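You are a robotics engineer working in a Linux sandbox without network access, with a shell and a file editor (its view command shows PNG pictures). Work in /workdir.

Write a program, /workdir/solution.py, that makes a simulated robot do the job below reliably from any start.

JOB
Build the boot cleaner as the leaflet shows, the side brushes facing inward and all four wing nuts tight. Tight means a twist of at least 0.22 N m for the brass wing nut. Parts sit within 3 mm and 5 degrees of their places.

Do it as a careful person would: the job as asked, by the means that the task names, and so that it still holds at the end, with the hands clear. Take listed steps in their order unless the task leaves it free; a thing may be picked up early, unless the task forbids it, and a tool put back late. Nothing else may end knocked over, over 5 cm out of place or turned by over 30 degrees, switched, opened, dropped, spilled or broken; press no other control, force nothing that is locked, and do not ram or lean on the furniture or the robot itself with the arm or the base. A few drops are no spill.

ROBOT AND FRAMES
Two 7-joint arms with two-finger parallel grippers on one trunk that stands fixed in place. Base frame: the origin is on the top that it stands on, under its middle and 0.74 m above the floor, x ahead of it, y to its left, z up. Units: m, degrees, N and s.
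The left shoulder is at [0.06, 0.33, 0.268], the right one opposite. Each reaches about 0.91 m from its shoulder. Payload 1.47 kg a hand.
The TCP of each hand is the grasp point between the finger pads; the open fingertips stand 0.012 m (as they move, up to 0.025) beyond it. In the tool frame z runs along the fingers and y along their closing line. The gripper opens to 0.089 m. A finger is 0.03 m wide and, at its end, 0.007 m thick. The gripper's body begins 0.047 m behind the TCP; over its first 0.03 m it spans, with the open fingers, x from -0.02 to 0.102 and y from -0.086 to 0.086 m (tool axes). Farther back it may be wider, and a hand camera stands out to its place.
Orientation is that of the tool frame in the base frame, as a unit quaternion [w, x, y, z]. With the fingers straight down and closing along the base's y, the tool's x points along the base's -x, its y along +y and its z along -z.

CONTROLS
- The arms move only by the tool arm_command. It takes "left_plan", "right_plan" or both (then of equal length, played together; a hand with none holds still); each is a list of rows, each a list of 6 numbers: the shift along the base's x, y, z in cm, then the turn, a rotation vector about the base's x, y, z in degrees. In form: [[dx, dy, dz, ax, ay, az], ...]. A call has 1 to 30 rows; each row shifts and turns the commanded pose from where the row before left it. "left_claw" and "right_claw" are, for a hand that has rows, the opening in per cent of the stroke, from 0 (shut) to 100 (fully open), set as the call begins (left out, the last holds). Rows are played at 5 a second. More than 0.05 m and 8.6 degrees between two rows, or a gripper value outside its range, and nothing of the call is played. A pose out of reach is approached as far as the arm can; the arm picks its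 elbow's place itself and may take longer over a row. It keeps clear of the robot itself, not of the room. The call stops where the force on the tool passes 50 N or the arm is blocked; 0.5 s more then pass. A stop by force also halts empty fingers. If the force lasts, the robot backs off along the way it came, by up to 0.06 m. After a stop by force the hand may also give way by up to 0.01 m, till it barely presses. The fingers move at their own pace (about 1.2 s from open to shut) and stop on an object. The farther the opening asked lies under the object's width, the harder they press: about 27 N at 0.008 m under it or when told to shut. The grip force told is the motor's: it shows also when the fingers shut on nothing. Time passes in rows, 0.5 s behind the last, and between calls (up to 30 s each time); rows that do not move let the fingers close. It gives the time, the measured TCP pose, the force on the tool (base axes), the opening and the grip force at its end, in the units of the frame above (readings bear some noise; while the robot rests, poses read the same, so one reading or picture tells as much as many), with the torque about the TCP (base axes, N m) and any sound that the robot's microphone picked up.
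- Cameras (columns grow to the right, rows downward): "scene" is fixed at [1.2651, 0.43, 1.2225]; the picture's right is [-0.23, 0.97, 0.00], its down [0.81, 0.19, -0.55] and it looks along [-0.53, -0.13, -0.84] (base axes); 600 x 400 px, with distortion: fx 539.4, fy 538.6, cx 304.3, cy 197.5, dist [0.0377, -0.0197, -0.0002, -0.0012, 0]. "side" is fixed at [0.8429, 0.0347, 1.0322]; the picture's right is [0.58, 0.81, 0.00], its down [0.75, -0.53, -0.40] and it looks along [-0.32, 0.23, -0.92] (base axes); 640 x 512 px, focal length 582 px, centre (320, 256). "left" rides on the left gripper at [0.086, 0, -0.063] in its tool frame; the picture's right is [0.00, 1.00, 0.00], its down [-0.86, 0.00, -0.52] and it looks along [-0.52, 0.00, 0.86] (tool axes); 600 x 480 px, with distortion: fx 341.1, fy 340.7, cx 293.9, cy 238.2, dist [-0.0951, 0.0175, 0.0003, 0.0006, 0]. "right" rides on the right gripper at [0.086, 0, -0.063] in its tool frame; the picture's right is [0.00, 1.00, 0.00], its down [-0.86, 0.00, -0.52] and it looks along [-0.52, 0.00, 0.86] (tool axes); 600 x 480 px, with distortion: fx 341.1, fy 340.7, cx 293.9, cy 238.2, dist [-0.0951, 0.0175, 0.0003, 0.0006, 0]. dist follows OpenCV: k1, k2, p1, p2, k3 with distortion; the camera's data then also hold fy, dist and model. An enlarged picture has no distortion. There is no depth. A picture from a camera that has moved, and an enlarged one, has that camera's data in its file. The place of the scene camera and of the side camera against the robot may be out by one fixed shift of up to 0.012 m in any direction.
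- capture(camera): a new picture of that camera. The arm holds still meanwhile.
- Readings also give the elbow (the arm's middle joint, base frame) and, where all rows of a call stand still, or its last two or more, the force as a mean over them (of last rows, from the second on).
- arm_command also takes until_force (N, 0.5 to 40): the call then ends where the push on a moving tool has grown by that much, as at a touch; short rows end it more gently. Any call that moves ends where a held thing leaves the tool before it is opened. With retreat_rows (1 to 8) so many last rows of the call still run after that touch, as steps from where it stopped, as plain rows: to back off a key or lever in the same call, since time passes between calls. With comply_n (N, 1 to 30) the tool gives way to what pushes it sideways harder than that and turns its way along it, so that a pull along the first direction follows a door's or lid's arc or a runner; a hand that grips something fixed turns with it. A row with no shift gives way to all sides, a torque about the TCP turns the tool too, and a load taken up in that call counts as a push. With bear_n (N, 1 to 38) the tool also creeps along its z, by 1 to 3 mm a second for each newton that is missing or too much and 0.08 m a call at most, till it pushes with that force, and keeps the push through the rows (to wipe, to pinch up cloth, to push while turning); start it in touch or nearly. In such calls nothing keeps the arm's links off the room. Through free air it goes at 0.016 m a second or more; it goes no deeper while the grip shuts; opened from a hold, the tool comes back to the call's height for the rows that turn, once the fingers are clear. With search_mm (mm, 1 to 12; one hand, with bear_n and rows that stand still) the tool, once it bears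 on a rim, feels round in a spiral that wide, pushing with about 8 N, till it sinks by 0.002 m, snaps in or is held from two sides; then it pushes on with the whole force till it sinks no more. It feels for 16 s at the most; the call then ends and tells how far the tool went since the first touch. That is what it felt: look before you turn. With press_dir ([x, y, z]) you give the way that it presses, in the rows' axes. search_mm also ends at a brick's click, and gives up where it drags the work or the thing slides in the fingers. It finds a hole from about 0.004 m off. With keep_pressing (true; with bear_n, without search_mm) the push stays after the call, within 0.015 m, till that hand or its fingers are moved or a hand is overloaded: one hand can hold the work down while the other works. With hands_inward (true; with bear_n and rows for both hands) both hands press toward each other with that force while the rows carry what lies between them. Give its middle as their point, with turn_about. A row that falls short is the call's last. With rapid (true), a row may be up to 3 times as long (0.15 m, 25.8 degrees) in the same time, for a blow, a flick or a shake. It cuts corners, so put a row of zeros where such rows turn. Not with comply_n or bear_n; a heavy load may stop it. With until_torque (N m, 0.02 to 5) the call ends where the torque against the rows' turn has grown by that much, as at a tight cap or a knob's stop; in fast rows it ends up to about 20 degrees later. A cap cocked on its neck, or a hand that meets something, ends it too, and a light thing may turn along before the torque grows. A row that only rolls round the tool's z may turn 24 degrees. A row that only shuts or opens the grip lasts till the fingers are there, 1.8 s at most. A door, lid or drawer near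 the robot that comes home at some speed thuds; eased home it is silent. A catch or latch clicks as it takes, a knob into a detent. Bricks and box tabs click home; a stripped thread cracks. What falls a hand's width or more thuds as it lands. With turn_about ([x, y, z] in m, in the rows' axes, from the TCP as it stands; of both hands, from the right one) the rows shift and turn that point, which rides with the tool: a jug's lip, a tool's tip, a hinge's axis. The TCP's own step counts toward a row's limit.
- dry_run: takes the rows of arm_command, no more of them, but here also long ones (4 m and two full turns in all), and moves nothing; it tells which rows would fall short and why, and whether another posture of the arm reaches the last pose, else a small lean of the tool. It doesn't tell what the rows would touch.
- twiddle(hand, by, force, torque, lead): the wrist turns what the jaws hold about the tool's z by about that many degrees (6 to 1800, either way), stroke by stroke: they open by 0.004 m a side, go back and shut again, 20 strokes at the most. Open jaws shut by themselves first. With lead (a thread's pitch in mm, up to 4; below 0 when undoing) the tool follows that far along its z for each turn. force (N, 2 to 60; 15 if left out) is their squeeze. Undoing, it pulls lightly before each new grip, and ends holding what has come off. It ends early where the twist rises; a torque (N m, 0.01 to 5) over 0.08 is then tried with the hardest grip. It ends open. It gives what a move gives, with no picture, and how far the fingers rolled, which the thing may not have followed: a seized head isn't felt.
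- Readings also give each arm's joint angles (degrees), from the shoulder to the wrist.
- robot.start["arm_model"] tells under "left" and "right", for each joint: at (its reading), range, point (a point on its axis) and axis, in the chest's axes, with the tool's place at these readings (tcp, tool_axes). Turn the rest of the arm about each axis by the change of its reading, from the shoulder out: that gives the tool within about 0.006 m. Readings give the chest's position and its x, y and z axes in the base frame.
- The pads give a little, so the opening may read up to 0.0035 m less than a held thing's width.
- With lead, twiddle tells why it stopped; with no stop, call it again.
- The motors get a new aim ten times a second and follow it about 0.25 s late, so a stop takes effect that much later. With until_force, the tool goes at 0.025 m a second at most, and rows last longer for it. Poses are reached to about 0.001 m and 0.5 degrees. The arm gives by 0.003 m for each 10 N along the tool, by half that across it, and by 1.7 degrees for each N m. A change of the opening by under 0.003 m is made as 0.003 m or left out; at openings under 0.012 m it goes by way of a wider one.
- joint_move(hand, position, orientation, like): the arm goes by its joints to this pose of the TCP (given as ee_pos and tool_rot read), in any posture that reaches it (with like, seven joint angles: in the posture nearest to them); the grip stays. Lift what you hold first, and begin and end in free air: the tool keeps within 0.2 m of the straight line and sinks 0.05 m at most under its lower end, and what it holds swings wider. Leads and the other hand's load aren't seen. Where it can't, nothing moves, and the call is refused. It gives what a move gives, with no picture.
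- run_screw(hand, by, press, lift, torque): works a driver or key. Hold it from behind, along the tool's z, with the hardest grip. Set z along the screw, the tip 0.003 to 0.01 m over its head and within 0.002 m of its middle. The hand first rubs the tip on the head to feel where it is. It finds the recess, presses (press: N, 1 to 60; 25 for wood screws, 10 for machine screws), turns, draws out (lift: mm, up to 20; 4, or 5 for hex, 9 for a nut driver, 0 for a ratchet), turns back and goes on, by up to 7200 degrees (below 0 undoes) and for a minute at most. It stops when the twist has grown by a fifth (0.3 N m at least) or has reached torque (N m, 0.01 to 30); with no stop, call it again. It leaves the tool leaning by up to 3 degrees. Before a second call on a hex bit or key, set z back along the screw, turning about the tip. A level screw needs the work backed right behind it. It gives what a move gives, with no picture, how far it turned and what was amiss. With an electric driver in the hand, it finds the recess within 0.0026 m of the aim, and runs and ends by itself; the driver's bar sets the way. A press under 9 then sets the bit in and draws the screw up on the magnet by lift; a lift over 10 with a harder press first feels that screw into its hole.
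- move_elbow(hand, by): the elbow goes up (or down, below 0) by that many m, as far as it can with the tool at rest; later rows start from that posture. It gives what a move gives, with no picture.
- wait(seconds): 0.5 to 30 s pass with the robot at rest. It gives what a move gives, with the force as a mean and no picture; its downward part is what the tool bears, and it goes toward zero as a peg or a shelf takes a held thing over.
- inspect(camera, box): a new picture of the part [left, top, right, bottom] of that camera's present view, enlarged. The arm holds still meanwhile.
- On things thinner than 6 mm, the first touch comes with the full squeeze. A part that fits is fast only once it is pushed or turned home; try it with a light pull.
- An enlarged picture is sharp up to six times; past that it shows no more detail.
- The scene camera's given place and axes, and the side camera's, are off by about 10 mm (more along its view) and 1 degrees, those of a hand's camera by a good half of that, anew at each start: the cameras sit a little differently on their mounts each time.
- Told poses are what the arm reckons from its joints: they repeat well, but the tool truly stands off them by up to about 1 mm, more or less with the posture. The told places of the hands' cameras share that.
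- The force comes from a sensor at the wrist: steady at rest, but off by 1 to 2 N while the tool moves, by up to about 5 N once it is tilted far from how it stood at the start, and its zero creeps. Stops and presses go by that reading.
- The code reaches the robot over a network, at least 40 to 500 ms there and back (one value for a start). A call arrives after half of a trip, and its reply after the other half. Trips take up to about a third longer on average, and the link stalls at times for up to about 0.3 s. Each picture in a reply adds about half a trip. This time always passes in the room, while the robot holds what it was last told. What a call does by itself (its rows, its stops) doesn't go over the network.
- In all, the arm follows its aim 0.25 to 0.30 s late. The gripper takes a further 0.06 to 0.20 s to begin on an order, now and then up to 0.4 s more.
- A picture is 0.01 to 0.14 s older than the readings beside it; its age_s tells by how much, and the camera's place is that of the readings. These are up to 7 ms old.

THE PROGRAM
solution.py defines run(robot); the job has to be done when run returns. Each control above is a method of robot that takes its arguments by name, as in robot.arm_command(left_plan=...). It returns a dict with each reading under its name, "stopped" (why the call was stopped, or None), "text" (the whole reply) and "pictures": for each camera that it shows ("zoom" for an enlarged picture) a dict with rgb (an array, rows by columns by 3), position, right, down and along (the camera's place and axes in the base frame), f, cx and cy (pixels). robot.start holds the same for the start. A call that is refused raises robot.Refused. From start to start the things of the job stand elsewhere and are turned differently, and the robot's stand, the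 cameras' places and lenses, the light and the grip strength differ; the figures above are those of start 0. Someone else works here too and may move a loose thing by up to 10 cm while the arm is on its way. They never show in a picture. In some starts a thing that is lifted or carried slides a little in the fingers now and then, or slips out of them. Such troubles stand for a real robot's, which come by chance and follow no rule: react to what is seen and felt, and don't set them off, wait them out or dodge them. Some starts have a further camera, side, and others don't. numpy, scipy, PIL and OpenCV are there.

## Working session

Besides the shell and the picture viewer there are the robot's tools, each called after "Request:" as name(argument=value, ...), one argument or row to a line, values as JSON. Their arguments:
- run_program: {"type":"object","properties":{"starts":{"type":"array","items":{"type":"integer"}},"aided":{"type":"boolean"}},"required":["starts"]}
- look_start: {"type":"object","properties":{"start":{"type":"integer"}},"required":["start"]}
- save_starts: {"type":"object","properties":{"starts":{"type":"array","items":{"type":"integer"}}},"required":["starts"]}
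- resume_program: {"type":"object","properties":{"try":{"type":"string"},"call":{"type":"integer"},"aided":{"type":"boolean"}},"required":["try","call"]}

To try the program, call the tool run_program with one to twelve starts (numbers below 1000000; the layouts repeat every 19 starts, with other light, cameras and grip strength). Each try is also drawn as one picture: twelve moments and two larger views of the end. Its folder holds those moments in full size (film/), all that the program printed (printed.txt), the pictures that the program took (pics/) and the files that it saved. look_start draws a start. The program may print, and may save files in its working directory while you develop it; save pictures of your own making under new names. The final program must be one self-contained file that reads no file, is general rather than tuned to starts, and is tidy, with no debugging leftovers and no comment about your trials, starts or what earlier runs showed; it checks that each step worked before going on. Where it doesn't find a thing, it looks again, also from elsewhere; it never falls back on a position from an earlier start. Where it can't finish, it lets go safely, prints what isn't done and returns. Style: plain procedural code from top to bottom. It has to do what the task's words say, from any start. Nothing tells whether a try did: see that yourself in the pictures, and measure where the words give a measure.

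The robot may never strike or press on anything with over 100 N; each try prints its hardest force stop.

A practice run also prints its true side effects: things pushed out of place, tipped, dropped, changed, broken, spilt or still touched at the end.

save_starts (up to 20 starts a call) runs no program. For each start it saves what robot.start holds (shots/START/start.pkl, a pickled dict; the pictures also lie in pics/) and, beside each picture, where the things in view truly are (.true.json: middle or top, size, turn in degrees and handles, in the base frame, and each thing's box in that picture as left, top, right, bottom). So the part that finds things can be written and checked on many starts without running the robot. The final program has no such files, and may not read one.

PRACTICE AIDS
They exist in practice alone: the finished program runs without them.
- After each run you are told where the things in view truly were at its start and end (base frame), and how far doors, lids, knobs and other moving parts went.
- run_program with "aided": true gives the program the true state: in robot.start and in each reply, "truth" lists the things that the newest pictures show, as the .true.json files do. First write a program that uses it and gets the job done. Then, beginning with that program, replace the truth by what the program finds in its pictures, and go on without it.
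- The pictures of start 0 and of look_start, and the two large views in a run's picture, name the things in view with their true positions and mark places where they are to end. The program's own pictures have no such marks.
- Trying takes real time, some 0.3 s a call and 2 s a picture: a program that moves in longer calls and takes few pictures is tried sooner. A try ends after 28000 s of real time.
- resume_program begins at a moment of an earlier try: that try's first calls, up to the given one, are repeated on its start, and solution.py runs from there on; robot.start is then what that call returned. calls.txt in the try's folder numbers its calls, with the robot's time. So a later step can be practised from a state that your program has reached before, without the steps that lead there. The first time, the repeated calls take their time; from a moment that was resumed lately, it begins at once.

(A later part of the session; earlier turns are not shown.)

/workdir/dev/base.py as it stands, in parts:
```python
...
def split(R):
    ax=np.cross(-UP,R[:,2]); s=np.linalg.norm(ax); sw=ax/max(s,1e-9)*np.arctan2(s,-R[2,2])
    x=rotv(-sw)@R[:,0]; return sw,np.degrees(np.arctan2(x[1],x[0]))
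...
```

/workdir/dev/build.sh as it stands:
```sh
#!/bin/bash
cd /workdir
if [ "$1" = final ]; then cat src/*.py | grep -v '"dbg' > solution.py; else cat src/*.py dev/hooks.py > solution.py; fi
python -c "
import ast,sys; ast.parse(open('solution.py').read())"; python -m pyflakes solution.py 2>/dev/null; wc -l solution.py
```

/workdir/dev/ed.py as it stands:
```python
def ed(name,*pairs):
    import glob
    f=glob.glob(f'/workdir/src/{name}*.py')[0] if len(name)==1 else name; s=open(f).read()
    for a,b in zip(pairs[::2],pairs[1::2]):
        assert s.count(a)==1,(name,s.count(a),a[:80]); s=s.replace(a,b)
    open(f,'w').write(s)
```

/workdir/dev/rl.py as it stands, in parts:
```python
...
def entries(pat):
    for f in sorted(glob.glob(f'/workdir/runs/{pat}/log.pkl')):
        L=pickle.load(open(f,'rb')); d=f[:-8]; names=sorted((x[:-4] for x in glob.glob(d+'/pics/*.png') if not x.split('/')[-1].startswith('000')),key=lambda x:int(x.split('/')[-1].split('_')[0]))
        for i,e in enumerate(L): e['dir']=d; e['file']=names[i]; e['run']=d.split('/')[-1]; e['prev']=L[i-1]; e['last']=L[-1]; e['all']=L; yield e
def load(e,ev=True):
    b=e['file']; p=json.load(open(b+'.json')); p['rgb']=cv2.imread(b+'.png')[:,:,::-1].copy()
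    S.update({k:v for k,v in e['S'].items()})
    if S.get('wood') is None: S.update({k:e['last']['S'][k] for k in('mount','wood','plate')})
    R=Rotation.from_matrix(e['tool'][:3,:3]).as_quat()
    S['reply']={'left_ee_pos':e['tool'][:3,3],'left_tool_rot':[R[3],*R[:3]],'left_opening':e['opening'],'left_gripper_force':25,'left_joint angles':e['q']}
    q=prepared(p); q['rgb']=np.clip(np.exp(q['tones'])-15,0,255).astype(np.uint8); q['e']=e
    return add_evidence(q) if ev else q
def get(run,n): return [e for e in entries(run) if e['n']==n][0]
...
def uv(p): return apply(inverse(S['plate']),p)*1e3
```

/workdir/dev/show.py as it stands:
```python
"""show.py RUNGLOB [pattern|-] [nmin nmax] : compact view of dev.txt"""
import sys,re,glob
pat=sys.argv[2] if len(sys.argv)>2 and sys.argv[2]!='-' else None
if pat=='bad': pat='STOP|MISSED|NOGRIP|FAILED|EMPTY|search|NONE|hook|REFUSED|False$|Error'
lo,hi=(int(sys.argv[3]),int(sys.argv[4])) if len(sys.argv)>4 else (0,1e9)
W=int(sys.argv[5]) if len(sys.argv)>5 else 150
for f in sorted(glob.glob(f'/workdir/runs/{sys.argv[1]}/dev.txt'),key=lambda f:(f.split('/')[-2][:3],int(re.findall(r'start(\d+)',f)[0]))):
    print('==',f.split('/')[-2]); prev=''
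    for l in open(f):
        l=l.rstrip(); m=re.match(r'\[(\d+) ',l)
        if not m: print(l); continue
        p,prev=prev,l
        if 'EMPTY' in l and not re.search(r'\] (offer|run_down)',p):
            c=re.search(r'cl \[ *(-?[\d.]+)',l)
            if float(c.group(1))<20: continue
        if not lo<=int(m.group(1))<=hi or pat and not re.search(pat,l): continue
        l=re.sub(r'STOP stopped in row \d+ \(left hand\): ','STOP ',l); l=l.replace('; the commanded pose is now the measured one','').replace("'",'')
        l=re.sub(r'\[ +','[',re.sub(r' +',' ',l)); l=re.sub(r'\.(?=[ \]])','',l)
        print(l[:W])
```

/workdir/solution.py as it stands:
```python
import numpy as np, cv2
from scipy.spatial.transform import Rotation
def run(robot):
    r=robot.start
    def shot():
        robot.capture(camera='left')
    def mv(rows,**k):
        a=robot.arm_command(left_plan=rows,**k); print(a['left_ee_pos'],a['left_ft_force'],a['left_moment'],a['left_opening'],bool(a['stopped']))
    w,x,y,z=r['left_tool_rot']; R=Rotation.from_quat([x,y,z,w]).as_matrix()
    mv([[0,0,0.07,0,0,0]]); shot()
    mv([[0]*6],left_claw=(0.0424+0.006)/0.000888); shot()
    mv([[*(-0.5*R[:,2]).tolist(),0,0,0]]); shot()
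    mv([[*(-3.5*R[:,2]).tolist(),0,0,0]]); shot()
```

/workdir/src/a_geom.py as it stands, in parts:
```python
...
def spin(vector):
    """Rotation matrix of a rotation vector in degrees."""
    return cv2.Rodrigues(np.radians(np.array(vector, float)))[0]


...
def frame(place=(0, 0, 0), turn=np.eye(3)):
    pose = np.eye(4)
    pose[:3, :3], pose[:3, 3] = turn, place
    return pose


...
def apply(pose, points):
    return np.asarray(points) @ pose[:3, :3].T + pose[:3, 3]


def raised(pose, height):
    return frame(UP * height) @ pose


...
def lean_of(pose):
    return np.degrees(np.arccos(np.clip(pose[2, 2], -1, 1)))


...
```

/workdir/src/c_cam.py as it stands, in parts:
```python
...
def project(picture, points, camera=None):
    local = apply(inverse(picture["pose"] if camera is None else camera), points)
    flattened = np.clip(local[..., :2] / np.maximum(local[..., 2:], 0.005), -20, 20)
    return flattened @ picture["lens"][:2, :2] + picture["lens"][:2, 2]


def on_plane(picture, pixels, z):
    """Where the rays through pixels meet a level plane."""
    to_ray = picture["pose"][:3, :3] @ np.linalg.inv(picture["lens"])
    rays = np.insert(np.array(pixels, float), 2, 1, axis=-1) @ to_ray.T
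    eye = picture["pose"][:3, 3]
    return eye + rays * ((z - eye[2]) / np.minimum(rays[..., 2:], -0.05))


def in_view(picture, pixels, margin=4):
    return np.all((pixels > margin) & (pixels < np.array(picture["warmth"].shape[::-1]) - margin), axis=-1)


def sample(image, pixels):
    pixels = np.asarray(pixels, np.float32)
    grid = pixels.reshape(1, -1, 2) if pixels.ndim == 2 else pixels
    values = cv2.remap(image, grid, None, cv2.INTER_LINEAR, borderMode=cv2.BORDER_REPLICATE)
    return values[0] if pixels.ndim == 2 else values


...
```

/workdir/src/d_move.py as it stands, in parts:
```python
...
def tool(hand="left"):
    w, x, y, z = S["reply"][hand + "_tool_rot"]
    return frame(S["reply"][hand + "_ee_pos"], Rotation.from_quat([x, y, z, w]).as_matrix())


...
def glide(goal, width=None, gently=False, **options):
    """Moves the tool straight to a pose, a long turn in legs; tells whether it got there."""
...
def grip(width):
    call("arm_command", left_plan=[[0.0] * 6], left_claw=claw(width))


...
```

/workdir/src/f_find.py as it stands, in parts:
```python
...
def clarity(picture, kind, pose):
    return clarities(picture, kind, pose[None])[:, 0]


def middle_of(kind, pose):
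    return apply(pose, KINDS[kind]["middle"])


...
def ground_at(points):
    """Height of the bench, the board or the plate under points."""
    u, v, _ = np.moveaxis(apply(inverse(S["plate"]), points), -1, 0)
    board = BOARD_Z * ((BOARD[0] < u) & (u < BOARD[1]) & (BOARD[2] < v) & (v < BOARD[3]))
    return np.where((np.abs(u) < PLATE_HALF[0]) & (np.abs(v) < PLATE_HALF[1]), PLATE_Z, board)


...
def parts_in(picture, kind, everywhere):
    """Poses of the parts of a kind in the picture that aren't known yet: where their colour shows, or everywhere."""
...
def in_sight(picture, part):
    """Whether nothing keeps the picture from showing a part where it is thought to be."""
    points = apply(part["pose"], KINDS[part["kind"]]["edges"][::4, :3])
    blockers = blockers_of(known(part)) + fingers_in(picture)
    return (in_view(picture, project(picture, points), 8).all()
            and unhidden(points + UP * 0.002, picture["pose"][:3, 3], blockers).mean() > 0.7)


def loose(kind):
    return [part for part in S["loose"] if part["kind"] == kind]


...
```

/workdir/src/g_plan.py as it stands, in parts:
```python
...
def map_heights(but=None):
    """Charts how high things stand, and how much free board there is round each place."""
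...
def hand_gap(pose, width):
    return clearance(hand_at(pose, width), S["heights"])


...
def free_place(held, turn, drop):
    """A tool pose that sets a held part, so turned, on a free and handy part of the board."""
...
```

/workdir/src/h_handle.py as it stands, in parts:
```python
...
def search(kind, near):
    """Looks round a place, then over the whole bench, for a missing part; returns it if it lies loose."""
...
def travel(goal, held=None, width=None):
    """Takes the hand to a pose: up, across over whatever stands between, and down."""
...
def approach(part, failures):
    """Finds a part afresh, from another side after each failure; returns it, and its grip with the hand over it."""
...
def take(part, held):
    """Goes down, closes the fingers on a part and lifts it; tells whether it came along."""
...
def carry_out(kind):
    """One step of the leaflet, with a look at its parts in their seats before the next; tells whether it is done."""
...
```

Request:
resume_program(
  try="035_start174",
  call=193,
)

```text
start 174: the program ran to its end; ended at 329 s after 8 calls; force stops 0; side effects: none; picture: runs/039_start174/film.png
truly, at the start (base frame, m): sole brush middle [0.385, 0.223, 0.03], turned 45.0 degrees; sole brush middle [0.292, 0.207, 0.03], turned 48.0 degrees; sole brush middle [0.654, 0.491, 0.03], turned 45.0 degrees; sole brush middle [0.698, 0.535, 0.03], turned 45.0 degrees; side brush middle [0.291, 0.128, 0.029], turned 45.0 degrees; top rail middle [0.243, 0.08, 0.021], turned 45.0 degrees; side brush middle [0.706, 0.624, 0.029], turned -125.0 degrees; top rail middle [0.797, 0.634, 0.021], turned 45.0 degrees; spacer sleeve middle [0.559, 0.204, 0.034], turned 142.0 degrees; spacer sleeve middle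 [0.431, 0.053, 0.034], turned 88.0 degrees; spacer sleeve middle [0.742, 0.375, 0.034], turned 103.0 degrees; spacer sleeve middle [0.774, 0.453, 0.034], turned -153.0 degrees; brass wing nut middle [0.817, 0.389, 0.017], turned -157.0 degrees; brass wing nut middle [0.521, 0.085, 0.017], turned 173.0 degrees; brass wing nut middle [0.843, 0.435, 0.017], turned 165.0 degrees; brass wing nut middle [0.699, 0.273, 0.017], turned 47.0 degrees
truly, at the end (base frame, m): sole brush middle [0.451, 0.151, 0.026], turned 102.0 degrees; sole brush middle [0.292, 0.207, 0.03], turned 48.0 degrees; sole brush middle [0.654, 0.491, 0.03], turned 45.0 degrees; sole brush middle [0.698, 0.535, 0.03], turned 45.0 degrees; side brush middle [0.291, 0.128, 0.029], turned 45.0 degrees; top rail middle [0.243, 0.08, 0.021], turned 45.0 degrees; side brush middle [0.706, 0.624, 0.029], turned -125.0 degrees; top rail middle [0.797, 0.634, 0.021], turned 45.0 degrees; spacer sleeve middle [0.559, 0.204, 0.034], turned 142.0 degrees; spacer sleeve middle [0.431, 0.053, 0.034], turned 88.0 degrees; spacer sleeve middle [0.742, 0.375, 0.034], turned 103.0 degrees; spacer sleeve middle [0.774, 0.453, 0.034], turned -153.0 degrees; brass wing nut middle [0.817, 0.389, 0.017], turned -157.0 degrees; brass wing nut middle [0.521, 0.085, 0.017], turned 173.0 degrees; brass wing nut middle [0.843, 0.435, 0.017], turned 165.0 degrees; brass wing nut middle [0.699, 0.273, 0.017], turned 47.0 degrees
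[0.4652, 0.1122, 0.0515] [-2.7, -0.2, 1.2] [-0.23, -0.3, -0.34] 0.0424 False
[0.4652, 0.1122, 0.0515] [-2.6, -0.3, 1.8] [-0.21, -0.3, -0.33] 0.0484 False
[0.4665, 0.1077, 0.0538] [-2.7, -0.2, 1.5] [-0.18, -0.28, -0.35] 0.0484 False
[0.4729, 0.0801, 0.0736] [-3.2, -0.2, 1.7] [-0.2, -0.33, -0.4] 0.0484 False
```

```bash
cd /workdir; python - <<'E'
import cv2,numpy as np,glob
f=sorted(glob.glob('runs/039_start174/pics/*_left.png'))[-4:]; print(f)
cv2.imwrite('tmp/m.png',np.hstack([cv2.resize(cv2.imread(x),(420,336)) for x in f]))
E
```

```text
['runs/039_start174/pics/235_left.png', 'runs/039_start174/pics/237_left.png', 'runs/039_start174/pics/239_left.png', 'runs/039_start174/pics/241_left.png']
```

View /workdir/tmp/m.png

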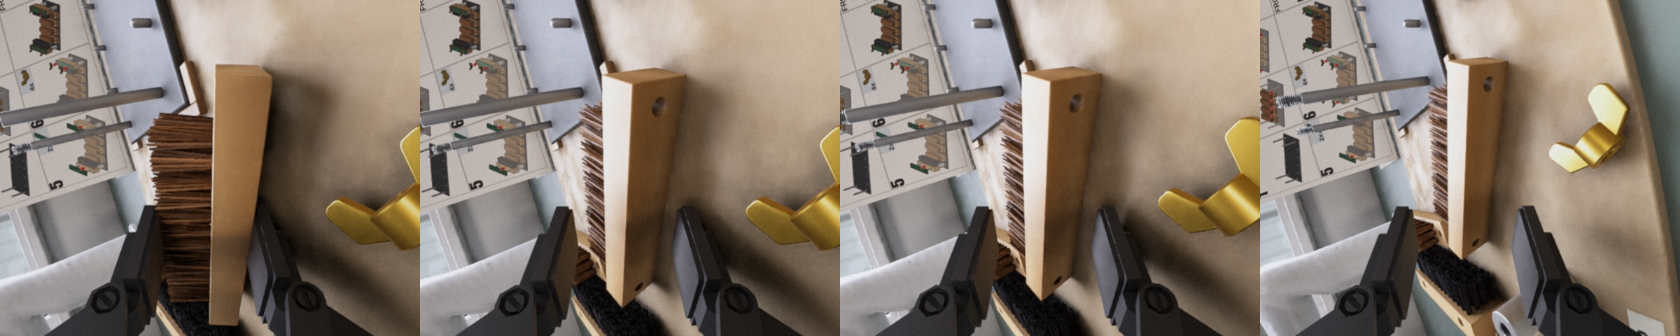

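```bash
cd /workdir/dev; python - <<'E'
from ed import ed
ed('h','''    glide(raised(tool(), 0.0007 + np.clip(-hand_gap(tool(), width), 0, 0.007 * abs(tool()[2, 1]))))
    grip(width)
    if abs(tool()[2, 1]) > 0.45:
''','''    slope = abs(tool()[2, 1])
    least = -0.002 if slope > 0.45 else 0.0007  # a part with a finger under it stays pressed down, or it topples
    glide(raised(tool(), np.clip(0.0005 - hand_gap(tool(), width), least, 0.0007 + 0.007 * slope)))
    grip(width)
    if slope > 0.45:
''')
E
cd ..; python dev/resume.py '031_start174' "$(cat tmp/body1.txt)" 116,140,167,173
cat > tmp/body2.txt <<'E'
p,h=approach(loose("side brush")[0],0); take(p,h); place=free_place(h,spin(X*SIGN*58),0.025); travel(raised(place,0.004),h); grip(0.075); glide(tool()@frame(-0.04*UP)); glide(raised(tool(),0.08)); p=search("side brush",place[:3,3]); print(_p(p)); p,h=approach(p,0); take(p,h); p=fit(h); p,h=approach(p,0); print(_p(p))
E
```

```text
(no output)
```

Request:
resume_program(
  try="031_start174",
  call=167,
)

```text
start 174: the program ran to its end; ended at 346 s after 41 calls; force stops 0; side effects: none; picture: runs/040_start174/film.png
truly, at the start (base frame, m): sole brush middle [0.385, 0.223, 0.03], turned 45.0 degrees; sole brush middle [0.292, 0.207, 0.03], turned 48.0 degrees; sole brush middle [0.654, 0.491, 0.03], turned 45.0 degrees; sole brush middle [0.698, 0.535, 0.03], turned 45.0 degrees; side brush middle [0.291, 0.128, 0.029], turned 45.0 degrees; top rail middle [0.243, 0.08, 0.021], turned 45.0 degrees; side brush middle [0.706, 0.624, 0.029], turned -125.0 degrees; top rail middle [0.797, 0.634, 0.021], turned 45.0 degrees; spacer sleeve middle [0.559, 0.204, 0.034], turned 142.0 degrees; spacer sleeve middle [0.431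, 0.053, 0.034], turned 88.0 degrees; spacer sleeve middle [0.742, 0.375, 0.034], turned 103.0 degrees; spacer sleeve middle [0.774, 0.453, 0.034], turned -153.0 degrees; brass wing nut middle [0.817, 0.389, 0.017], turned -157.0 degrees; brass wing nut middle [0.521, 0.085, 0.017], turned 173.0 degrees; brass wing nut middle [0.843, 0.435, 0.017], turned 165.0 degrees; brass wing nut middle [0.699, 0.273, 0.017], turned 47.0 degrees
truly, at the end (base frame, m): sole brush middle [0.462, 0.117, 0.03], turned 106.0 degrees; sole brush middle [0.292, 0.207, 0.03], turned 48.0 degrees; sole brush middle [0.654, 0.491, 0.03], turned 45.0 degrees; sole brush middle [0.698, 0.535, 0.03], turned 45.0 degrees; side brush middle [0.291, 0.128, 0.029], turned 45.0 degrees; top rail middle [0.243, 0.08, 0.021], turned 45.0 degrees; side brush middle [0.706, 0.624, 0.029], turned -125.0 degrees; top rail middle [0.797, 0.634, 0.021], turned 45.0 degrees; spacer sleeve middle [0.559, 0.204, 0.034], turned 142.0 degrees; spacer sleeve middle [0.431, 0.053, 0.034], turned 88.0 degrees; spacer sleeve middle [0.742, 0.375, 0.034], turned 103.0 degrees; spacer sleeve middle [0.774, 0.453, 0.034], turned -153.0 degrees; brass wing nut middle [0.817, 0.389, 0.017], turned -157.0 degrees; brass wing nut middle [0.521, 0.085, 0.017], turned 173.0 degrees; brass wing nut middle [0.843, 0.435, 0.017], turned 165.0 degrees; brass wing nut middle [0.699, 0.273, 0.017], turned 47.0 degrees
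0.0
calls 208 time 345.8 cpu 7
```

Request:
resume_program(
  try="031_start174",
  call=140,
)

```text
start 174: the program ran to its end; ended at 293 s after 36 calls; force stops 0; side effects: none; picture: runs/041_start174/film.png
truly, at the start (base frame, m): sole brush middle [0.385, 0.223, 0.03], turned 45.0 degrees; sole brush middle [0.292, 0.207, 0.03], turned 48.0 degrees; sole brush middle [0.654, 0.491, 0.03], turned 45.0 degrees; sole brush middle [0.698, 0.535, 0.03], turned 45.0 degrees; side brush middle [0.291, 0.128, 0.029], turned 45.0 degrees; top rail middle [0.243, 0.08, 0.021], turned 45.0 degrees; side brush middle [0.706, 0.624, 0.029], turned -125.0 degrees; top rail middle [0.797, 0.634, 0.021], turned 45.0 degrees; spacer sleeve middle [0.559, 0.204, 0.034], turned 142.0 degrees; spacer sleeve middle [0.431, 0.053, 0.034], turned 88.0 degrees; spacer sleeve middle [0.742, 0.375, 0.034], turned 103.0 degrees; spacer sleeve middle [0.774, 0.453, 0.034], turned -153.0 degrees; brass wing nut middle [0.817, 0.389, 0.017], turned -157.0 degrees; brass wing nut middle [0.521, 0.085, 0.017], turned 173.0 degrees; brass wing nut middle [0.843, 0.435, 0.017], turned 165.0 degrees; brass wing nut middle [0.699, 0.273, 0.017], turned 47.0 degrees
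truly, at the end (base frame, m): sole brush middle [0.464, 0.117, 0.03], turned 104.0 degrees; sole brush middle [0.292, 0.207, 0.03], turned 48.0 degrees; sole brush middle [0.654, 0.491, 0.03], turned 45.0 degrees; sole brush middle [0.698, 0.535, 0.03], turned 45.0 degrees; side brush middle [0.291, 0.128, 0.029], turned 45.0 degrees; top rail middle [0.243, 0.08, 0.021], turned 45.0 degrees; side brush middle [0.706, 0.624, 0.029], turned -125.0 degrees; top rail middle [0.797, 0.634, 0.021], turned 45.0 degrees; spacer sleeve middle [0.559, 0.204, 0.034], turned 142.0 degrees; spacer sleeve middle [0.431, 0.053, 0.034], turned 88.0 degrees; spacer sleeve middle [0.742, 0.375, 0.034], turned 103.0 degrees; spacer sleeve middle [0.774, 0.453, 0.034], turned -153.0 degrees; brass wing nut middle [0.817, 0.389, 0.017], turned -157.0 degrees; brass wing nut middle [0.521, 0.085, 0.017], turned 173.0 degrees; brass wing nut middle [0.843, 0.435, 0.017], turned 165.0 degrees; brass wing nut middle [0.699, 0.273, 0.017], turned 47.0 degrees
8.537736462515939e-07
calls 176 time 292.6 cpu 6
```

```bash
cd /workdir; python dev/show.py '04[01]_start174' - 0 2000 190; python dev/resume.py '031_start171' "$(sed 's/SIGN/1/' tmp/body2.txt)" 301
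```

```text
== 040_start174
[178 296] located sole brush [-188.9 -88 7.3] sc [191.2 190.4] cl [53.3 72.2 54.9 64.9]
[185 308] take ok sole brush [-189 -88 7] lean 90 -> pitch -0 roll -0 yaw 31 w 42.4 proper False at [-0.1 21 28 ] F 23.2
[185 308] offer FAILED
[192 323] touch [sink, put_down, fit] [-211.1 -120.7 34.1] F [-2.7, -0.4, 1.8] M -0.33
[193 324] touch [sink, put_down, fit] [-211.3 -120.7 34 ] F [-2.9, -0.5, 1.8] M -0.34
[193 324] sink 3 left 4.0 at [-211.3 -120.7 34 ]
[197 330] put_down sole brush [-200 -100 18] lean 34 tilt 56
[207 344] located sole brush [-211.9 -115.2 13.2] sc [183.8 171.1] cl [69.9 47.2 66.8 68.2]
== 041_start174
[148 245] located sole brush [-191.5 -85 7.2] sc [181.8 178.2] cl [61.1 78.6 58.4 43.5]
[155 257] take ok sole brush [-192 -85 7] lean 90 -> pitch 0 roll -0 yaw 36 w 43.2 proper False at [0.4 21 27.7] F 24.6
[155 257] offer FAILED
[161 271] touch [sink, put_down, fit] [-212.2 -120 32.3] F [-2.8, 0.3, 2.1] M -0.3
[162 272] touch [sink, put_down, fit] [-212.2 -120 32.3] F [-2.5, 0.3, 2.3] M -0.29
[162 272] sink 3 left 2.3 at [-212.2 -120 32.3]
[166 278] put_down sole brush [-200 -101 17] lean 34 tilt 56
[175 290] located sole brush [-209.7 -116.3 13.2] sc [181.5 167 ] cl [68.5 47 67.6 66.4]
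```

Request:
resume_program(
  try="031_start171",
  call=301,
)

```text
start 171: the program ran to its end; ended at 645 s after 74 calls; force stops 0; side effects: none; picture: runs/042_start171/film.png
truly, at the start (base frame, m): sole brush middle [0.315, 0.223, 0.03], turned 45.0 degrees; sole brush middle [0.271, 0.179, 0.03], turned 45.0 degrees; sole brush middle [0.583, 0.491, 0.03], turned 45.0 degrees; sole brush middle [0.627, 0.535, 0.03], turned 45.0 degrees; side brush middle [0.22, 0.128, 0.029], turned 45.0 degrees; top rail middle [0.172, 0.08, 0.021], turned 45.0 degrees; side brush middle [0.678, 0.586, 0.029], turned -135.0 degrees; top rail middle [0.726, 0.634, 0.021], turned 45.0 degrees; spacer sleeve middle [0.532, 0.223, 0.034], turned -149.0 degrees; spacer sleeve middle [0.368, 0.06, 0.034], turned 0.0 degrees; spacer sleeve middle [0.6, 0.308, 0.034], turned 87.0 degrees; spacer sleeve middle [0.707, 0.472, 0.034], turned 39.0 degrees; brass wing nut middle [0.667, 0.29, 0.017], turned 155.0 degrees; brass wing nut middle [0.618, 0.243, 0.017], turned -153.0 degrees; brass wing nut middle [0.706, 0.348, 0.017], turned 13.0 degrees; brass wing nut middle [0.479, 0.101, 0.017], turned -141.0 degrees
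truly, at the end (base frame, m): sole brush middle [0.442, 0.328, 0.038], turned 45.0 degrees; sole brush middle [0.408, 0.293, 0.038], turned 45.0 degrees; sole brush middle [0.478, 0.364, 0.038], turned 45.0 degrees; sole brush middle [0.513, 0.399, 0.038], turned 45.0 degrees; side brush middle [0.22, 0.128, 0.029], turned 45.0 degrees; top rail middle [0.172, 0.08, 0.021], turned 45.0 degrees; side brush middle [0.534, 0.42, 0.087], turned -135.0 degrees; top rail middle [0.726, 0.634, 0.021], turned 45.0 degrees; spacer sleeve middle [0.411, 0.228, 0.042], turned -175.0 degrees; spacer sleeve middle [0.341, 0.299, 0.042], turned 62.0 degrees; spacer sleeve middle [0.578, 0.394, 0.042], turned 117.0 degrees; spacer sleeve middle [0.508, 0.466, 0.042], turned 77.0 degrees; brass wing nut middle [0.667, 0.29, 0.017], turned 155.0 degrees; brass wing nut middle [0.618, 0.243, 0.017], turned -153.0 degrees; brass wing nut middle [0.706, 0.348, 0.017], turned 13.0 degrees; brass wing nut middle [0.479, 0.101, 0.017], turned -141.0 degrees
side brush [285. -26.  12.] lean 0
(tool(),0.08)); p=search("side brush",place[:3,3]); print(_p(p)); p,h=approach(p,0); take(p,h); p=fit(h); p,h=approach(p,0); print(_p(p))
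                                                                                                                                                                                                                                                                                                    ~~~~~~~~^^^^^
  File "solution.py", line 1695, in w
    r = fn(*a, **k)
  File "solution.py", line 1375, in approach
    kind, middle = part["kind"], middle_of(part["kind"], part["pose"])
                   ~~~~^^^^^^^^
TypeError: 'NoneType' object is not subscriptable

calls 375 time 644.2 cpu 6
```

```bash
cd /workdir; python dev/resume.py '031_start171' "$(sed 's/SIGN/-1/' tmp/body2.txt)" 301
```

```text
(no output)
```

Request:
resume_program(
  try="031_start171",
  call=301,
)

```text
start 171: the program ran to its end; ended at 521 s after 5 calls; force stops 0; side effects: none; picture: runs/043_start171/film.png
truly, at the start (base frame, m): sole brush middle [0.315, 0.223, 0.03], turned 45.0 degrees; sole brush middle [0.271, 0.179, 0.03], turned 45.0 degrees; sole brush middle [0.583, 0.491, 0.03], turned 45.0 degrees; sole brush middle [0.627, 0.535, 0.03], turned 45.0 degrees; side brush middle [0.22, 0.128, 0.029], turned 45.0 degrees; top rail middle [0.172, 0.08, 0.021], turned 45.0 degrees; side brush middle [0.678, 0.586, 0.029], turned -135.0 degrees; top rail middle [0.726, 0.634, 0.021], turned 45.0 degrees; spacer sleeve middle [0.532, 0.223, 0.034], turned -149.0 degrees; spacer sleeve middle [0.368, 0.06, 0.034], turned 0.0 degrees; spacer sleeve middle [0.6, 0.308, 0.034], turned 87.0 degrees; spacer sleeve middle [0.707, 0.472, 0.034], turned 39.0 degrees; brass wing nut middle [0.667, 0.29, 0.017], turned 155.0 degrees; brass wing nut middle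 [0.618, 0.243, 0.017], turned -153.0 degrees; brass wing nut middle [0.706, 0.348, 0.017], turned 13.0 degrees; brass wing nut middle [0.479, 0.101, 0.017], turned -141.0 degrees
truly, at the end (base frame, m): sole brush middle [0.442, 0.328, 0.038], turned 45.0 degrees; sole brush middle [0.408, 0.293, 0.038], turned 45.0 degrees; sole brush middle [0.478, 0.364, 0.038], turned 45.0 degrees; sole brush middle [0.513, 0.399, 0.038], turned 45.0 degrees; side brush middle [0.22, 0.128, 0.029], turned 45.0 degrees; top rail middle [0.172, 0.08, 0.021], turned 45.0 degrees; side brush middle [0.678, 0.586, 0.029], turned -135.0 degrees; top rail middle [0.726, 0.634, 0.021], turned 45.0 degrees; spacer sleeve middle [0.411, 0.228, 0.042], turned -175.0 degrees; spacer sleeve middle [0.341, 0.299, 0.042], turned 62.0 degrees; spacer sleeve middle [0.578, 0.394, 0.042], turned 117.0 degrees; spacer sleeve middle [0.508, 0.466, 0.042], turned 77.0 degrees; brass wing nut middle [0.667, 0.29, 0.017], turned 155.0 degrees; brass wing nut middle [0.618, 0.243, 0.017], turned -153.0 degrees; brass wing nut middle [0.706, 0.348, 0.017], turned 13.0 degrees; brass wing nut middle [0.479, 0.101, 0.017], turned -141.0 degrees
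ast):
  File "solution.py", line 1723, in run
    try: _run(robot)
         ~~~~^^^^^^^
  File "solution.py", line 1735, in _run
    p,h=approach(loose("side brush")[0],0); take(p,h); place=free_place(h,spin(X*-1*58),0.025); travel(raised(place,0.004),h); grip(0.075); glide(tool()@frame(-0.04*UP)); glide(raised(tool(),0.08)); p=search("side brush",place[:3,3]); print(_p(p)); p,h=approach(p,0); take(p,h); p=fit(h); p,h=approach(p,0); print(_p(p))
                                            ~~~~^^^^^
  File "solution.py", line 1695, in w
    r = fn(*a, **k)
  File "solution.py", line 1409, in take
    lower(held["tool"])
          ~~~~^^^^^^^^
TypeError: 'NoneType' object is not subscriptable

calls 306 time 520.2 cpu 7
```

```bash
cd /workdir; python dev/show.py '04[23]_start171' - 0 2000 190
```

```text
== 042_start171
[310 528] located side brush [323.8 14.9 12.2] sc [195.9 195.3] cl [57.8 73.1 44.6 71.6]
[316 540] take ok side brush [324 15 12] lean 0 -> pitch -0 roll -0 yaw -67 w 52.0 proper True at [-0.1 -14 29.8] F 23.6
[330 565] search side brush near [254 6 36] -> side brush [285 -26 12] lean 0 missing False
[339 578] located side brush [286.2 -26 12.1] sc [200.2 205.3] cl [60.5 69.3 60.8 70.2]
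[345 590] take ok side brush [286 -26 12] lean 0 -> pitch -0 roll 0 yaw 72 w 52.0 proper True at [-0.4 -14 29.1] F 23.8
[351 601] still_held True [-0.4 -14 29.1] o 0.052 sc [215.4 215.4]
[355 608] touch [sink, offer, fit] [104.4 -0.5 139.1] F [-0.4, -0.1, -1.4] M 0.0
[356 612] touch [sink, offer, fit] [104.1 -0.5 79.3] F [-0.6, -0.1, 0.3] M 0.02
[357 614] touch [sink, offer, fit] [103.9 -0.5 79.3] F [-0.6, -0.3, 0.4] M 0.0
[357 614] sink 4 left 3.2 at [103.9 -0.5 79.3]
[357 614] offer (118, 0, 50, 90) drop 0
[365 628] touch [sink, press_home, fit] [117.9 25.7 114 ] F [-0.3, -0.4, 0.6] M 0.0
[366 629] touch [sink, press_home, fit] [118 25.8 114 ] F [-0.3, -0.4, 0.5] M 0.01
[366 629] sink 6 left 3.6 at [118 25.8 114 ]
[370 638] touch [sink, press_home, fit] [118.2 -26.3 113.9] F [-0.5, -0.5, 0.8] M 0.01
[371 640] touch [sink, press_home, fit] [118.4 -26.4 113.9] F [-0.5, -0.1, 0.3] M 0.01
[371 640] sink 6 left 3.5 at [118.4 -26.4 113.9]
[375 644] check_seat full side brush (118, 0, 50, 90) cl [36.5 45.9] d 0.45
Traceback (most recent call last):
  File "solution.py", line 1723, in run
    try: _run(robot)
         ~~~~^^^^^^^
  File "solution.py", line 1735, in _run
    p,h=approach(loose("side brush")[0],0); take(p,h); place=free_place(h,spin(X*1*58),0.025); travel(raised(place,0.004),h); grip(0.075); glide(tool()@frame(-0.04*UP)); glide(raised(tool(),0.08)); p=search("side brush",place[:3,3]); print(_p(p)); p,h=approach(p,0); take(p,h); p=fit(h); p,h=approach(p,0); print(_p(p))
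                                                                                                                                                                                                                                                                                                    ~~~~~~~~^^^^^
  File "solution.py", line 1695, in w
    r = fn(*a, **k)
  File "solution.py", line 1375, in approach
    kind, middle = part["kind"], middle_of(part["kind"], part["pose"])
                   ~~~~^^^^^^^^
TypeError: 'NoneType' object is not subscriptable

== 043_start171
[306 520] approach NOGRIP side brush [324 17 12] lean 0 -> None cpu6
Traceback (most recent call last):
  File "solution.py", line 1723, in run
    try: _run(robot)
         ~~~~^^^^^^^
  File "solution.py", line 1735, in _run
    p,h=approach(loose("side brush")[0],0); take(p,h); place=free_place(h,spin(X*-1*58),0.025); travel(raised(place,0.004),h); grip(0.075); glide(tool()@frame(-0.04*UP)); glide(raised(tool(),0.08)); p=search("side brush",place[:3,3]); print(_p(p)); p,h=approach(p,0); take(p,h); p=fit(h); p,h=approach(p,0); print(_p(p))
                                            ~~~~^^^^^
  File "solution.py", line 1695, in w
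    r = fn(*a, **k)
  File "solution.py", line 1409, in take
    lower(held["tool"])
          ~~~~^^^^^^^^
TypeError: 'NoneType' object is not subscriptable
```

```bash
cd /workdir/dev; cat > ../tmp/t23.py <<'E'
import sys; sys.path.insert(0,'/workdir/dev')
from rl import *
ims=[]
for run in ('042_start171','043_start171'):
    L=pickle.load(open(f'/workdir/runs/{run}/log.pkl','rb')); e=L[0]; e['last']=L[-1]
    fs=sorted(glob.glob(f'/workdir/runs/{run}/pics/*.png'),key=lambda x:int(x.split('/')[-1].split('_')[0])); e['file']=fs[-len(L)][:-4]
    p=load(e); map_heights(); old=loose('side brush')[0]
    print(run,e['n'],uv(old['pose'][:3,3]),clarity(p,'side brush',old['pose']),in_sight(p,old))
    S['loose'].remove(old); map_heights()
    for ev in (False,True): print([(uv(middle_of('side brush',x['pose'])),lean_of(x['pose']),x['clarity']) for x in parts_in(p,'side brush',ev)])
    sk=project(p,apply(old['pose'],KINDS['side brush']['skin'][:,:3])); print(in_view(p,sk).mean(),sample(p['clear'],sk).mean())
    ims.append(p['rgb'][:,:,::-1])
cv2.imwrite('/workdir/tmp/m.png',np.hstack(ims))
E
OMP_NUM_THREADS=1 python ../tmp/t23.py
```

```text
042_start171 306 [338.3  16.9  -8.1] [0.7 0.5] True
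[(array([323.6,  15.3,  11.9]), np.float64(0.0), np.float64(1.3163194763251482))]
[(array([323.6,  15.1,  11.9]), np.float64(0.0), np.float64(1.3224041115760612))]
1.0 1.0
043_start171 306 [338.3  16.9  -8.1] [0.1 0.5] True
[]
[]
1.0 1.0
```

View /workdir/tmp/m.png

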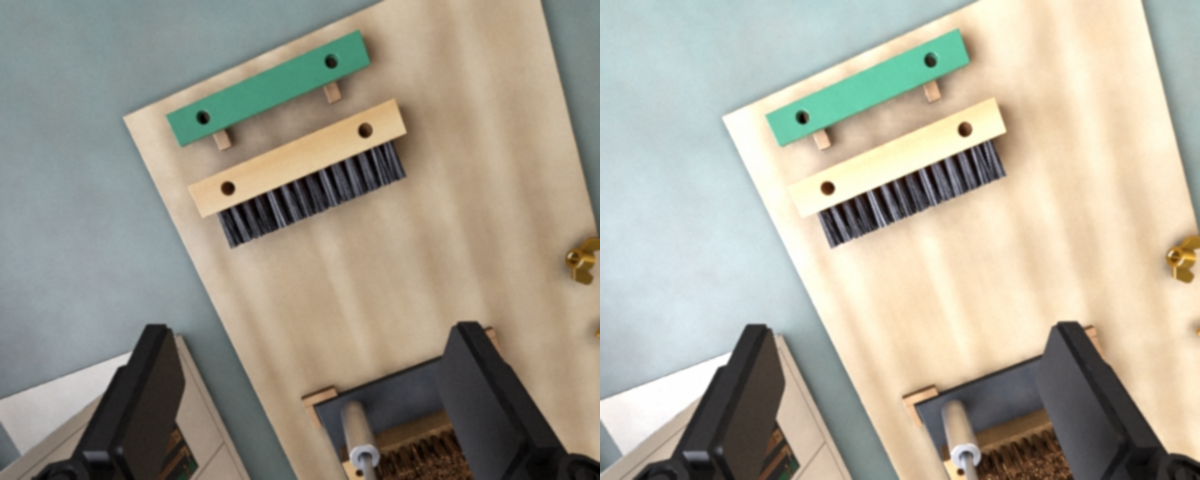

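```bash
cd /workdir/dev; cat > ../tmp/t24.py <<'E'
import sys; sys.path.insert(0,'/workdir/dev')
from rl import *
from collections import defaultdict
D=defaultdict(list)
for e in entries(sys.argv[1]):
    if e['cam']!='left': continue
    im=cv2.imread(e['file']+'.png')
    if e['S'].get('wood') is None: continue
    p=load(e,False)
    px=np.indices((60,75))[::-1].transpose(1,2,0).reshape(-1,2)*8
    w=on_plane(p,px,BOARD_Z); ok=(ground_at(w)==BOARD_Z)
    t=sample(p['tones'],px[ok])-S['wood'] if ok.sum()>200 else None
    if t is None: continue
    t=t[(np.abs(t[:,0]-t[:,1])<0.12)&(np.abs(t[:,2]-t[:,1])<0.15)&(t[:,1]>-0.7)]
    if len(t)>100: D[e['run']].append(np.median(t[:,1]))
for r,v in D.items(): print(r,len(v),np.round(100*np.percentile(v,[0,5,50,95,100])))
E
OMP_NUM_THREADS=1 python ../tmp/t24.py '031_*'; python - <<'E'
import json,glob
for r in ('042','043'):
    f=sorted(glob.glob(f'/workdir/runs/{r}_start171/pics/*.json'))
    print(r,[x.split('/')[-1] for x in f][:6]); 
print({k:v for k,v in json.load(open(f[-1])).items()})
E
```

```text
031_start171 80 [-36. -14.   0.  18.  26.]
031_start173 90 [-31. -11.  -1.  10.  20.]
031_start174 136 [-29. -25. -11.  -2.   2.]
031_start176 91 [-43. -34.  -6.  18.  24.]
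031_start178 78 [-36. -25.  -7.   5.  17.]
031_start179 87 [-32. -21. -10.   2.   9.]
031_start180 85 [-24. -17.  -6.   3.  11.]
031_start181 84 [-36. -21.  -7.   3.  15.]
031_start183 83 [-14. -12.   2.  13.  15.]
031_start184 83 [-26. -15.   1.  12.  15.]
031_start186 100 [-38. -19.  -6.   6.  10.]
031_start188 231 [-29. -14.  -2.   5.   9.]
042 ['347_left.json', '352_left.json', '357_left.json', '378_left.json', '382_left.json', '387_left.json']
043 ['348_left.json', '353_left.json']
{'position': [0.6772, 0.5876, 0.2784], 'right': [0.3841, -0.9233, 0.0015], 'down': [-0.9066, -0.3769, 0.1896], 'along': [-0.1744, -0.0742, -0.9819], 'f': 341.1, 'cx': 293.9, 'cy': 238.2, 'fy': 340.7, 'dist': [-0.0951, 0.0175, 0.0003, 0.0006, 0], 'model': 'radial', 'age_s': 0.035}
```

```bash
cd /workdir/dev; python - <<'E'
from rl import *
m=lambda f: cv2.imread(f).reshape(-1,3).mean(0).round()
for n in (301,306,310): print('031',n,m(get('031_start171',n)['file']+'.png'))
for f in ('042_start171/pics/347','042_start171/pics/352','043_start171/pics/348','043_start171/pics/353'): print(f,m(f'/workdir/runs/{f}_left.png'))
for r in ('033','036','034','035','040'):
    print(r,[m(f).mean().round() for f in sorted(glob.glob(f'/workdir/runs/{r}_start174/pics/*_left.png'))])
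E
```

```text
031 301 [116. 132. 144.]
031 306 [109. 119. 124.]
031 310 [105. 118. 126.]
042_start171/pics/347 [120. 137. 149.]
042_start171/pics/352 [122. 135. 140.]
043_start171/pics/348 [144. 161. 171.]
043_start171/pics/353 [173. 188. 191.]
033 [np.float64(116.0), np.float64(114.0), np.float64(111.0), np.float64(121.0), np.float64(119.0)]
036 [np.float64(112.0), np.float64(114.0), np.float64(118.0), np.float64(124.0), np.float64(106.0)]
034 [np.float64(108.0), np.float64(127.0), np.float64(111.0), np.float64(132.0), np.float64(117.0)]
035 [np.float64(121.0), np.float64(114.0), np.float64(113.0), np.float64(119.0), np.float64(117.0)]
040 [np.float64(121.0), np.float64(114.0), np.float64(113.0), np.float64(118.0), np.float64(117.0)]
```

```bash
cd /workdir; cat > tmp/body2.txt <<'E'
p,h=approach(loose("side brush")[0],0); take(p,h); place=free_place(h,spin(X*SIGN*72),0.04); travel(raised(place,0.004),h); grip(0.06); glide(tool()@frame(-0.05*UP)); glide(raised(tool(),0.08)); p=search("side brush",place[:3,3]); print(_p(p)); print(carry_out("side brush"))
E
python dev/resume.py '031_start176' "$(sed 's/SIGN/1/' tmp/body2.txt)" 293
```

```text
(no output)
```

Request:
resume_program(
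  try="031_start176",
  call=293,
)

```text
start 176: the program ran to its end; ended at 433 s after 9 calls; force stops 0; side effects: none; picture: runs/044_start176/film.png
truly, at the start (base frame, m): sole brush middle [0.385, 0.223, 0.03], turned 45.0 degrees; sole brush middle [0.342, 0.179, 0.03], turned 45.0 degrees; sole brush middle [0.654, 0.491, 0.03], turned 45.0 degrees; sole brush middle [0.698, 0.535, 0.03], turned 45.0 degrees; side brush middle [0.291, 0.128, 0.029], turned 45.0 degrees; top rail middle [0.243, 0.08, 0.021], turned 45.0 degrees; side brush middle [0.749, 0.586, 0.029], turned -135.0 degrees; top rail middle [0.797, 0.634, 0.021], turned 45.0 degrees; spacer sleeve middle [0.5, 0.122, 0.034], turned 179.0 degrees; spacer sleeve middle [0.57, 0.216, 0.034], turned 129.0 degrees; spacer sleeve middle [0.679, 0.301, 0.034], turned 88.0 degrees; spacer sleeve middle [0.798, 0.477, 0.034], turned 102.0 degrees; brass wing nut middle [0.394, -0.002, 0.017], turned -161.0 degrees; brass wing nut middle [0.544, 0.163, 0.02], turned 45.0 degrees; brass wing nut middle [0.646, 0.167, 0.008], turned -38.0 degrees; brass wing nut middle [0.672, 0.219, 0.017], turned 91.0 degrees
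truly, at the end (base frame, m): sole brush middle [0.513, 0.329, 0.038], turned 45.0 degrees; sole brush middle [0.477, 0.294, 0.038], turned 45.0 degrees; sole brush middle [0.548, 0.364, 0.038], turned 45.0 degrees; sole brush middle [0.584, 0.399, 0.038], turned 45.0 degrees; side brush middle [0.291, 0.128, 0.029], turned 45.0 degrees; top rail middle [0.243, 0.08, 0.021], turned 45.0 degrees; side brush middle [0.694, 0.519, 0.029], turned -134.0 degrees; top rail middle [0.797, 0.634, 0.021], turned 45.0 degrees; spacer sleeve middle [0.412, 0.298, 0.042], turned -127.0 degrees; spacer sleeve middle [0.482, 0.228, 0.042], turned -159.0 degrees; spacer sleeve middle [0.649, 0.394, 0.042], turned 112.0 degrees; spacer sleeve middle [0.578, 0.464, 0.042], turned 125.0 degrees; brass wing nut middle [0.394, -0.002, 0.017], turned -161.0 degrees; brass wing nut middle [0.545, 0.163, 0.02], turned 45.0 degrees; brass wing nut middle [0.646, 0.167, 0.008], turned -38.0 degrees; brass wing nut middle [0.672, 0.219, 0.017], turned 91.0 degrees
Traceback (most recent call last):
  File "solution.py", line 1723, in run
    try: _run(robot)
         ~~~~^^^^^^^
  File "solution.py", line 1735, in _run
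    p,h=approach(loose("side brush")[0],0); take(p,h); place=free_place(h,spin(X*1*72),0.04); travel(raised(place,0.004),h); grip(0.06); glide(tool()@frame(-0.05*UP)); glide(raised(tool(),0.08)); p=search("side brush",place[:3,3]); print(_p(p)); print(carry_out("side brush"))
                                            ~~~~^^^^^
  File "solution.py", line 1695, in w
    r = fn(*a, **k)
  File "solution.py", line 1409, in take
    lower(held["tool"])
          ~~~~^^^^^^^^
TypeError: 'NoneType' object is not subscriptable

calls 302 time 432.6 cpu 3
```

```bash
cd /workdir; python dev/resume.py '031_start178' "$(sed 's/SIGN/-1/' tmp/body2.txt)" 285
```

```text
(no output)
```

Request:
resume_program(
  try="031_start178",
  call=285,
)

```text
start 178: the program ran to its end; ended at 571 s after 126 calls; force stops 0; side effects: none; picture: runs/045_start178/film.png
truly, at the start (base frame, m): sole brush middle [0.385, 0.223, 0.03], turned 45.0 degrees; sole brush middle [0.342, 0.179, 0.03], turned 45.0 degrees; sole brush middle [0.654, 0.491, 0.03], turned 45.0 degrees; sole brush middle [0.698, 0.535, 0.03], turned 45.0 degrees; side brush middle [0.291, 0.128, 0.029], turned 45.0 degrees; top rail middle [0.243, 0.08, 0.021], turned 45.0 degrees; side brush middle [0.749, 0.586, 0.029], turned -135.0 degrees; top rail middle [0.797, 0.634, 0.021], turned 45.0 degrees; spacer sleeve middle [0.423, 0.088, 0.034], turned -176.0 degrees; spacer sleeve middle [0.392, 0.04, 0.034], turned -66.0 degrees; spacer sleeve middle [0.804, 0.482, 0.034], turned -17.0 degrees; spacer sleeve middle [0.699, 0.338, 0.034], turned -106.0 degrees; brass wing nut middle [0.461, 0.037, 0.017], turned -71.0 degrees; brass wing nut middle [0.544, 0.119, 0.017],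 turned -5.0 degrees; brass wing nut middle [0.684, 0.194, 0.011], turned -127.0 degrees; brass wing nut middle [0.619, 0.164, 0.017], turned -175.0 degrees
truly, at the end (base frame, m): sole brush middle [0.513, 0.329, 0.038], turned 45.0 degrees; sole brush middle [0.478, 0.294, 0.038], turned 46.0 degrees; sole brush middle [0.548, 0.363, 0.038], turned 45.0 degrees; sole brush middle [0.584, 0.4, 0.038], turned 45.0 degrees; side brush middle [0.458, 0.273, 0.087], turned 45.0 degrees; top rail middle [0.243, 0.08, 0.021], turned 45.0 degrees; side brush middle [0.605, 0.419, 0.087], turned -135.0 degrees; top rail middle [0.797, 0.634, 0.021], turned 45.0 degrees; spacer sleeve middle [0.482, 0.227, 0.042], turned 179.0 degrees; spacer sleeve middle [0.411, 0.299, 0.042], turned -6.0 degrees; spacer sleeve middle [0.579, 0.465, 0.042], turned 35.0 degrees; spacer sleeve middle [0.649, 0.395, 0.042], turned -143.0 degrees; brass wing nut middle [0.461, 0.037, 0.017], turned -71.0 degrees; brass wing nut middle [0.544, 0.119, 0.017], turned -5.0 degrees; brass wing nut middle [0.684, 0.194, 0.011], turned -127.0 degrees; brass wing nut middle [0.619, 0.164, 0.017], turned -175.0 degrees
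side brush [253.   5.  12.] lean 0
True
calls 411 time 571.3 cpu 9
```

```bash
cd /workdir; python dev/show.py '04[45]_start17*' 'take|put_down|search|NOGRIP|STOP|NONE|carry|Error' 0 2000 170; python - <<'E'
import pickle
L=pickle.load(open('runs/031_start188/log.pkl','rb'))
print([(e['n'],e['stack'][2:3],len(e['S']['fitted'])) for e in L if 560<e['n']<720])
E
```

```text
== 044_start176
[302 433] located side brush NONE sc [76.8 72.3] cl [67.8 75.1 -63.8 -0.4]
[302 433] approach NOGRIP side brush [324 14 12] lean 0 -> None
Traceback (most recent call last):
  File "solution.py", line 1723, in run
    try: _run(robot)
         ~~~~^^^^^^^
  File "solution.py", line 1735, in _run
    p,h=approach(loose("side brush")[0],0); take(p,h); place=free_place(h,spin(X*1*72),0.04); travel(raised(place,0.004),h); grip(0.06); glide(tool()@frame(-0.05*UP)); glide(raised(tool(),0.08)); p=search("side brush",place[:3,3]); print(_p(p)); print(carry_out("side brush"))
                                            ~~~~^^^^^
  File "solution.py", line 1695, in w
    r = fn(*a, **k)
  File "solution.py", line 1409, in take
    lower(held["tool"])
          ~~~~^^^^^^^^
TypeError: 'NoneType' object is not subscriptable

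== 045_start178
[300 415] take ok side brush [324 15 12] lean 0 -> pitch 30 roll -0 yaw -68 w 52.0 proper True at [15.7 -14 49.2] F 23.9
[315 438] search side brush near [220 -44 56] -> side brush [253 5 12] lean 0 missing False
[330 456] take ok side brush [253 5 12] lean 0 -> pitch 0 roll -0 yaw 24 w 52.0 proper True at [0.6 -14 30.4] F 23.3
[377 524] take ok side brush [-324 15 12] lean 0 -> pitch 0 roll 0 yaw -4 w 52.0 proper True at [-0.4 14 30.2] F 23.4
[411 571] carry_out side brush True
[(561, ['approach'], 12), (587, ['approach'], 12), (592, ['approach'], 12), (603, ['offer'], 12), (637, ['fit'], 12), (641, ['approach'], 13), (645, ['approach'], 13), (650, ['approach'], 13), (672, ['approach'], 13), (676, ['approach'], 13), (688, ['search'], 13), (692, ['approach'], 13), (696, ['search'], 13), (700, ['approach'], 13), (705, ['approach'], 13), (710, ['approach'], 13)]
```

```bash
cd /workdir; python - <<'E'
import pickle
for r in (173,179,180,181):
    L=pickle.load(open(f'runs/031_start{r}/log.pkl','rb'))
    print(r,[(e['n'],e['stack'][2:3]) for e in L if len(e['S']['fitted'])==8][:5])
E
cat > tmp/body2.txt <<'E'
p,h=approach(loose("side brush")[0],0); take(p,h); place=free_place(h,spin(X*SIGN*80),0.06); travel(raised(place,0.004),h); print(lean_of(tool()@h["pose"]),(tool()@h["pose"])[2,3]); glide(tool()@frame(-0.03*UP),0.085); glide(tool()@frame(-0.04*UP)); glide(raised(tool(),0.08)); p=search("side brush",place[:3,3]); print(_p(p)); print(carry_out("side brush"))
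E
python dev/resume.py '031_start188' 'print(carry_out("wing nut"), tighten_all())' 645
```

```text
173 [(303, []), (308, ['approach']), (313, ['approach']), (324, ['offer']), (336, ['offer'])]
179 [(317, []), (321, ['approach']), (325, ['approach']), (336, ['offer']), (361, ['fit'])]
180 [(285, []), (289, ['approach']), (294, ['approach']), (305, ['offer']), (310, ['offer'])]
181 [(295, []), (300, ['approach']), (304, ['approach']), (315, ['offer']), (338, ['fit'])]
```

Request:
resume_program(
  try="031_start188",
  call=645,
)

```text
start 188: the program ran to its end; ended at 1693 s after 342 calls; force stops 0; side effects: none; picture: runs/046_start188/film.png
truly, at the start (base frame, m): sole brush middle [0.35, 0.258, 0.03], turned 45.0 degrees; sole brush middle [0.306, 0.214, 0.03], turned 45.0 degrees; sole brush middle [0.619, 0.527, 0.03], turned 45.0 degrees; sole brush middle [0.663, 0.571, 0.03], turned 45.0 degrees; side brush middle [0.255, 0.163, 0.029], turned 45.0 degrees; top rail middle [0.207, 0.115, 0.021], turned 45.0 degrees; side brush middle [0.659, 0.672, 0.029], turned -132.0 degrees; top rail middle [0.762, 0.67, 0.021], turned 45.0 degrees; spacer sleeve middle [0.445, 0.163, 0.034], turned 45.0 degrees; spacer sleeve middle [0.368, 0.065, 0.034], turned 55.0 degrees; spacer sleeve middle [0.684, 0.449, 0.034], turned -65.0 degrees; spacer sleeve middle [0.705, 0.408, 0.034], turned -114.0 degrees; brass wing nut middle [0.509, 0.128, 0.017], turned -13.0 degrees; brass wing nut middle [0.28, 0.025, 0.017], turned 10.0 degrees; brass wing nut middle [0.587, 0.242, 0.017], turned -37.0 degrees; brass wing nut middle [0.732, 0.318, 0.008], turned -7.0 degrees
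truly, at the end (base frame, m): sole brush middle [0.478, 0.363, 0.038], turned 45.0 degrees; sole brush middle [0.444, 0.328, 0.038], turned 45.0 degrees; sole brush middle [0.514, 0.398, 0.038], turned 45.0 degrees; sole brush middle [0.549, 0.434, 0.038], turned 45.0 degrees; side brush middle [0.423, 0.308, 0.087], turned 45.0 degrees; top rail middle [0.413, 0.297, 0.111], turned 45.0 degrees; side brush middle [0.57, 0.455, 0.087], turned -135.0 degrees; top rail middle [0.58, 0.464, 0.111], turned -135.0 degrees; spacer sleeve middle [0.447, 0.263, 0.042], turned 38.0 degrees; spacer sleeve middle [0.377, 0.334, 0.042], turned 125.0 degrees; spacer sleeve middle [0.615, 0.429, 0.042], turned -113.0 degrees; spacer sleeve middle [0.544, 0.5, 0.042], turned -73.0 degrees; brass wing nut middle [0.377, 0.333, 0.126], turned 162.0 degrees; brass wing nut middle [0.614, 0.429, 0.126], turned 168.0 degrees; brass wing nut middle [0.448, 0.262, 0.126], turned 131.0 degrees; brass wing nut middle [0.544, 0.5, 0.126], turned 180.0 degrees
True 0
calls 987 time 1693.2 cpu 27
```

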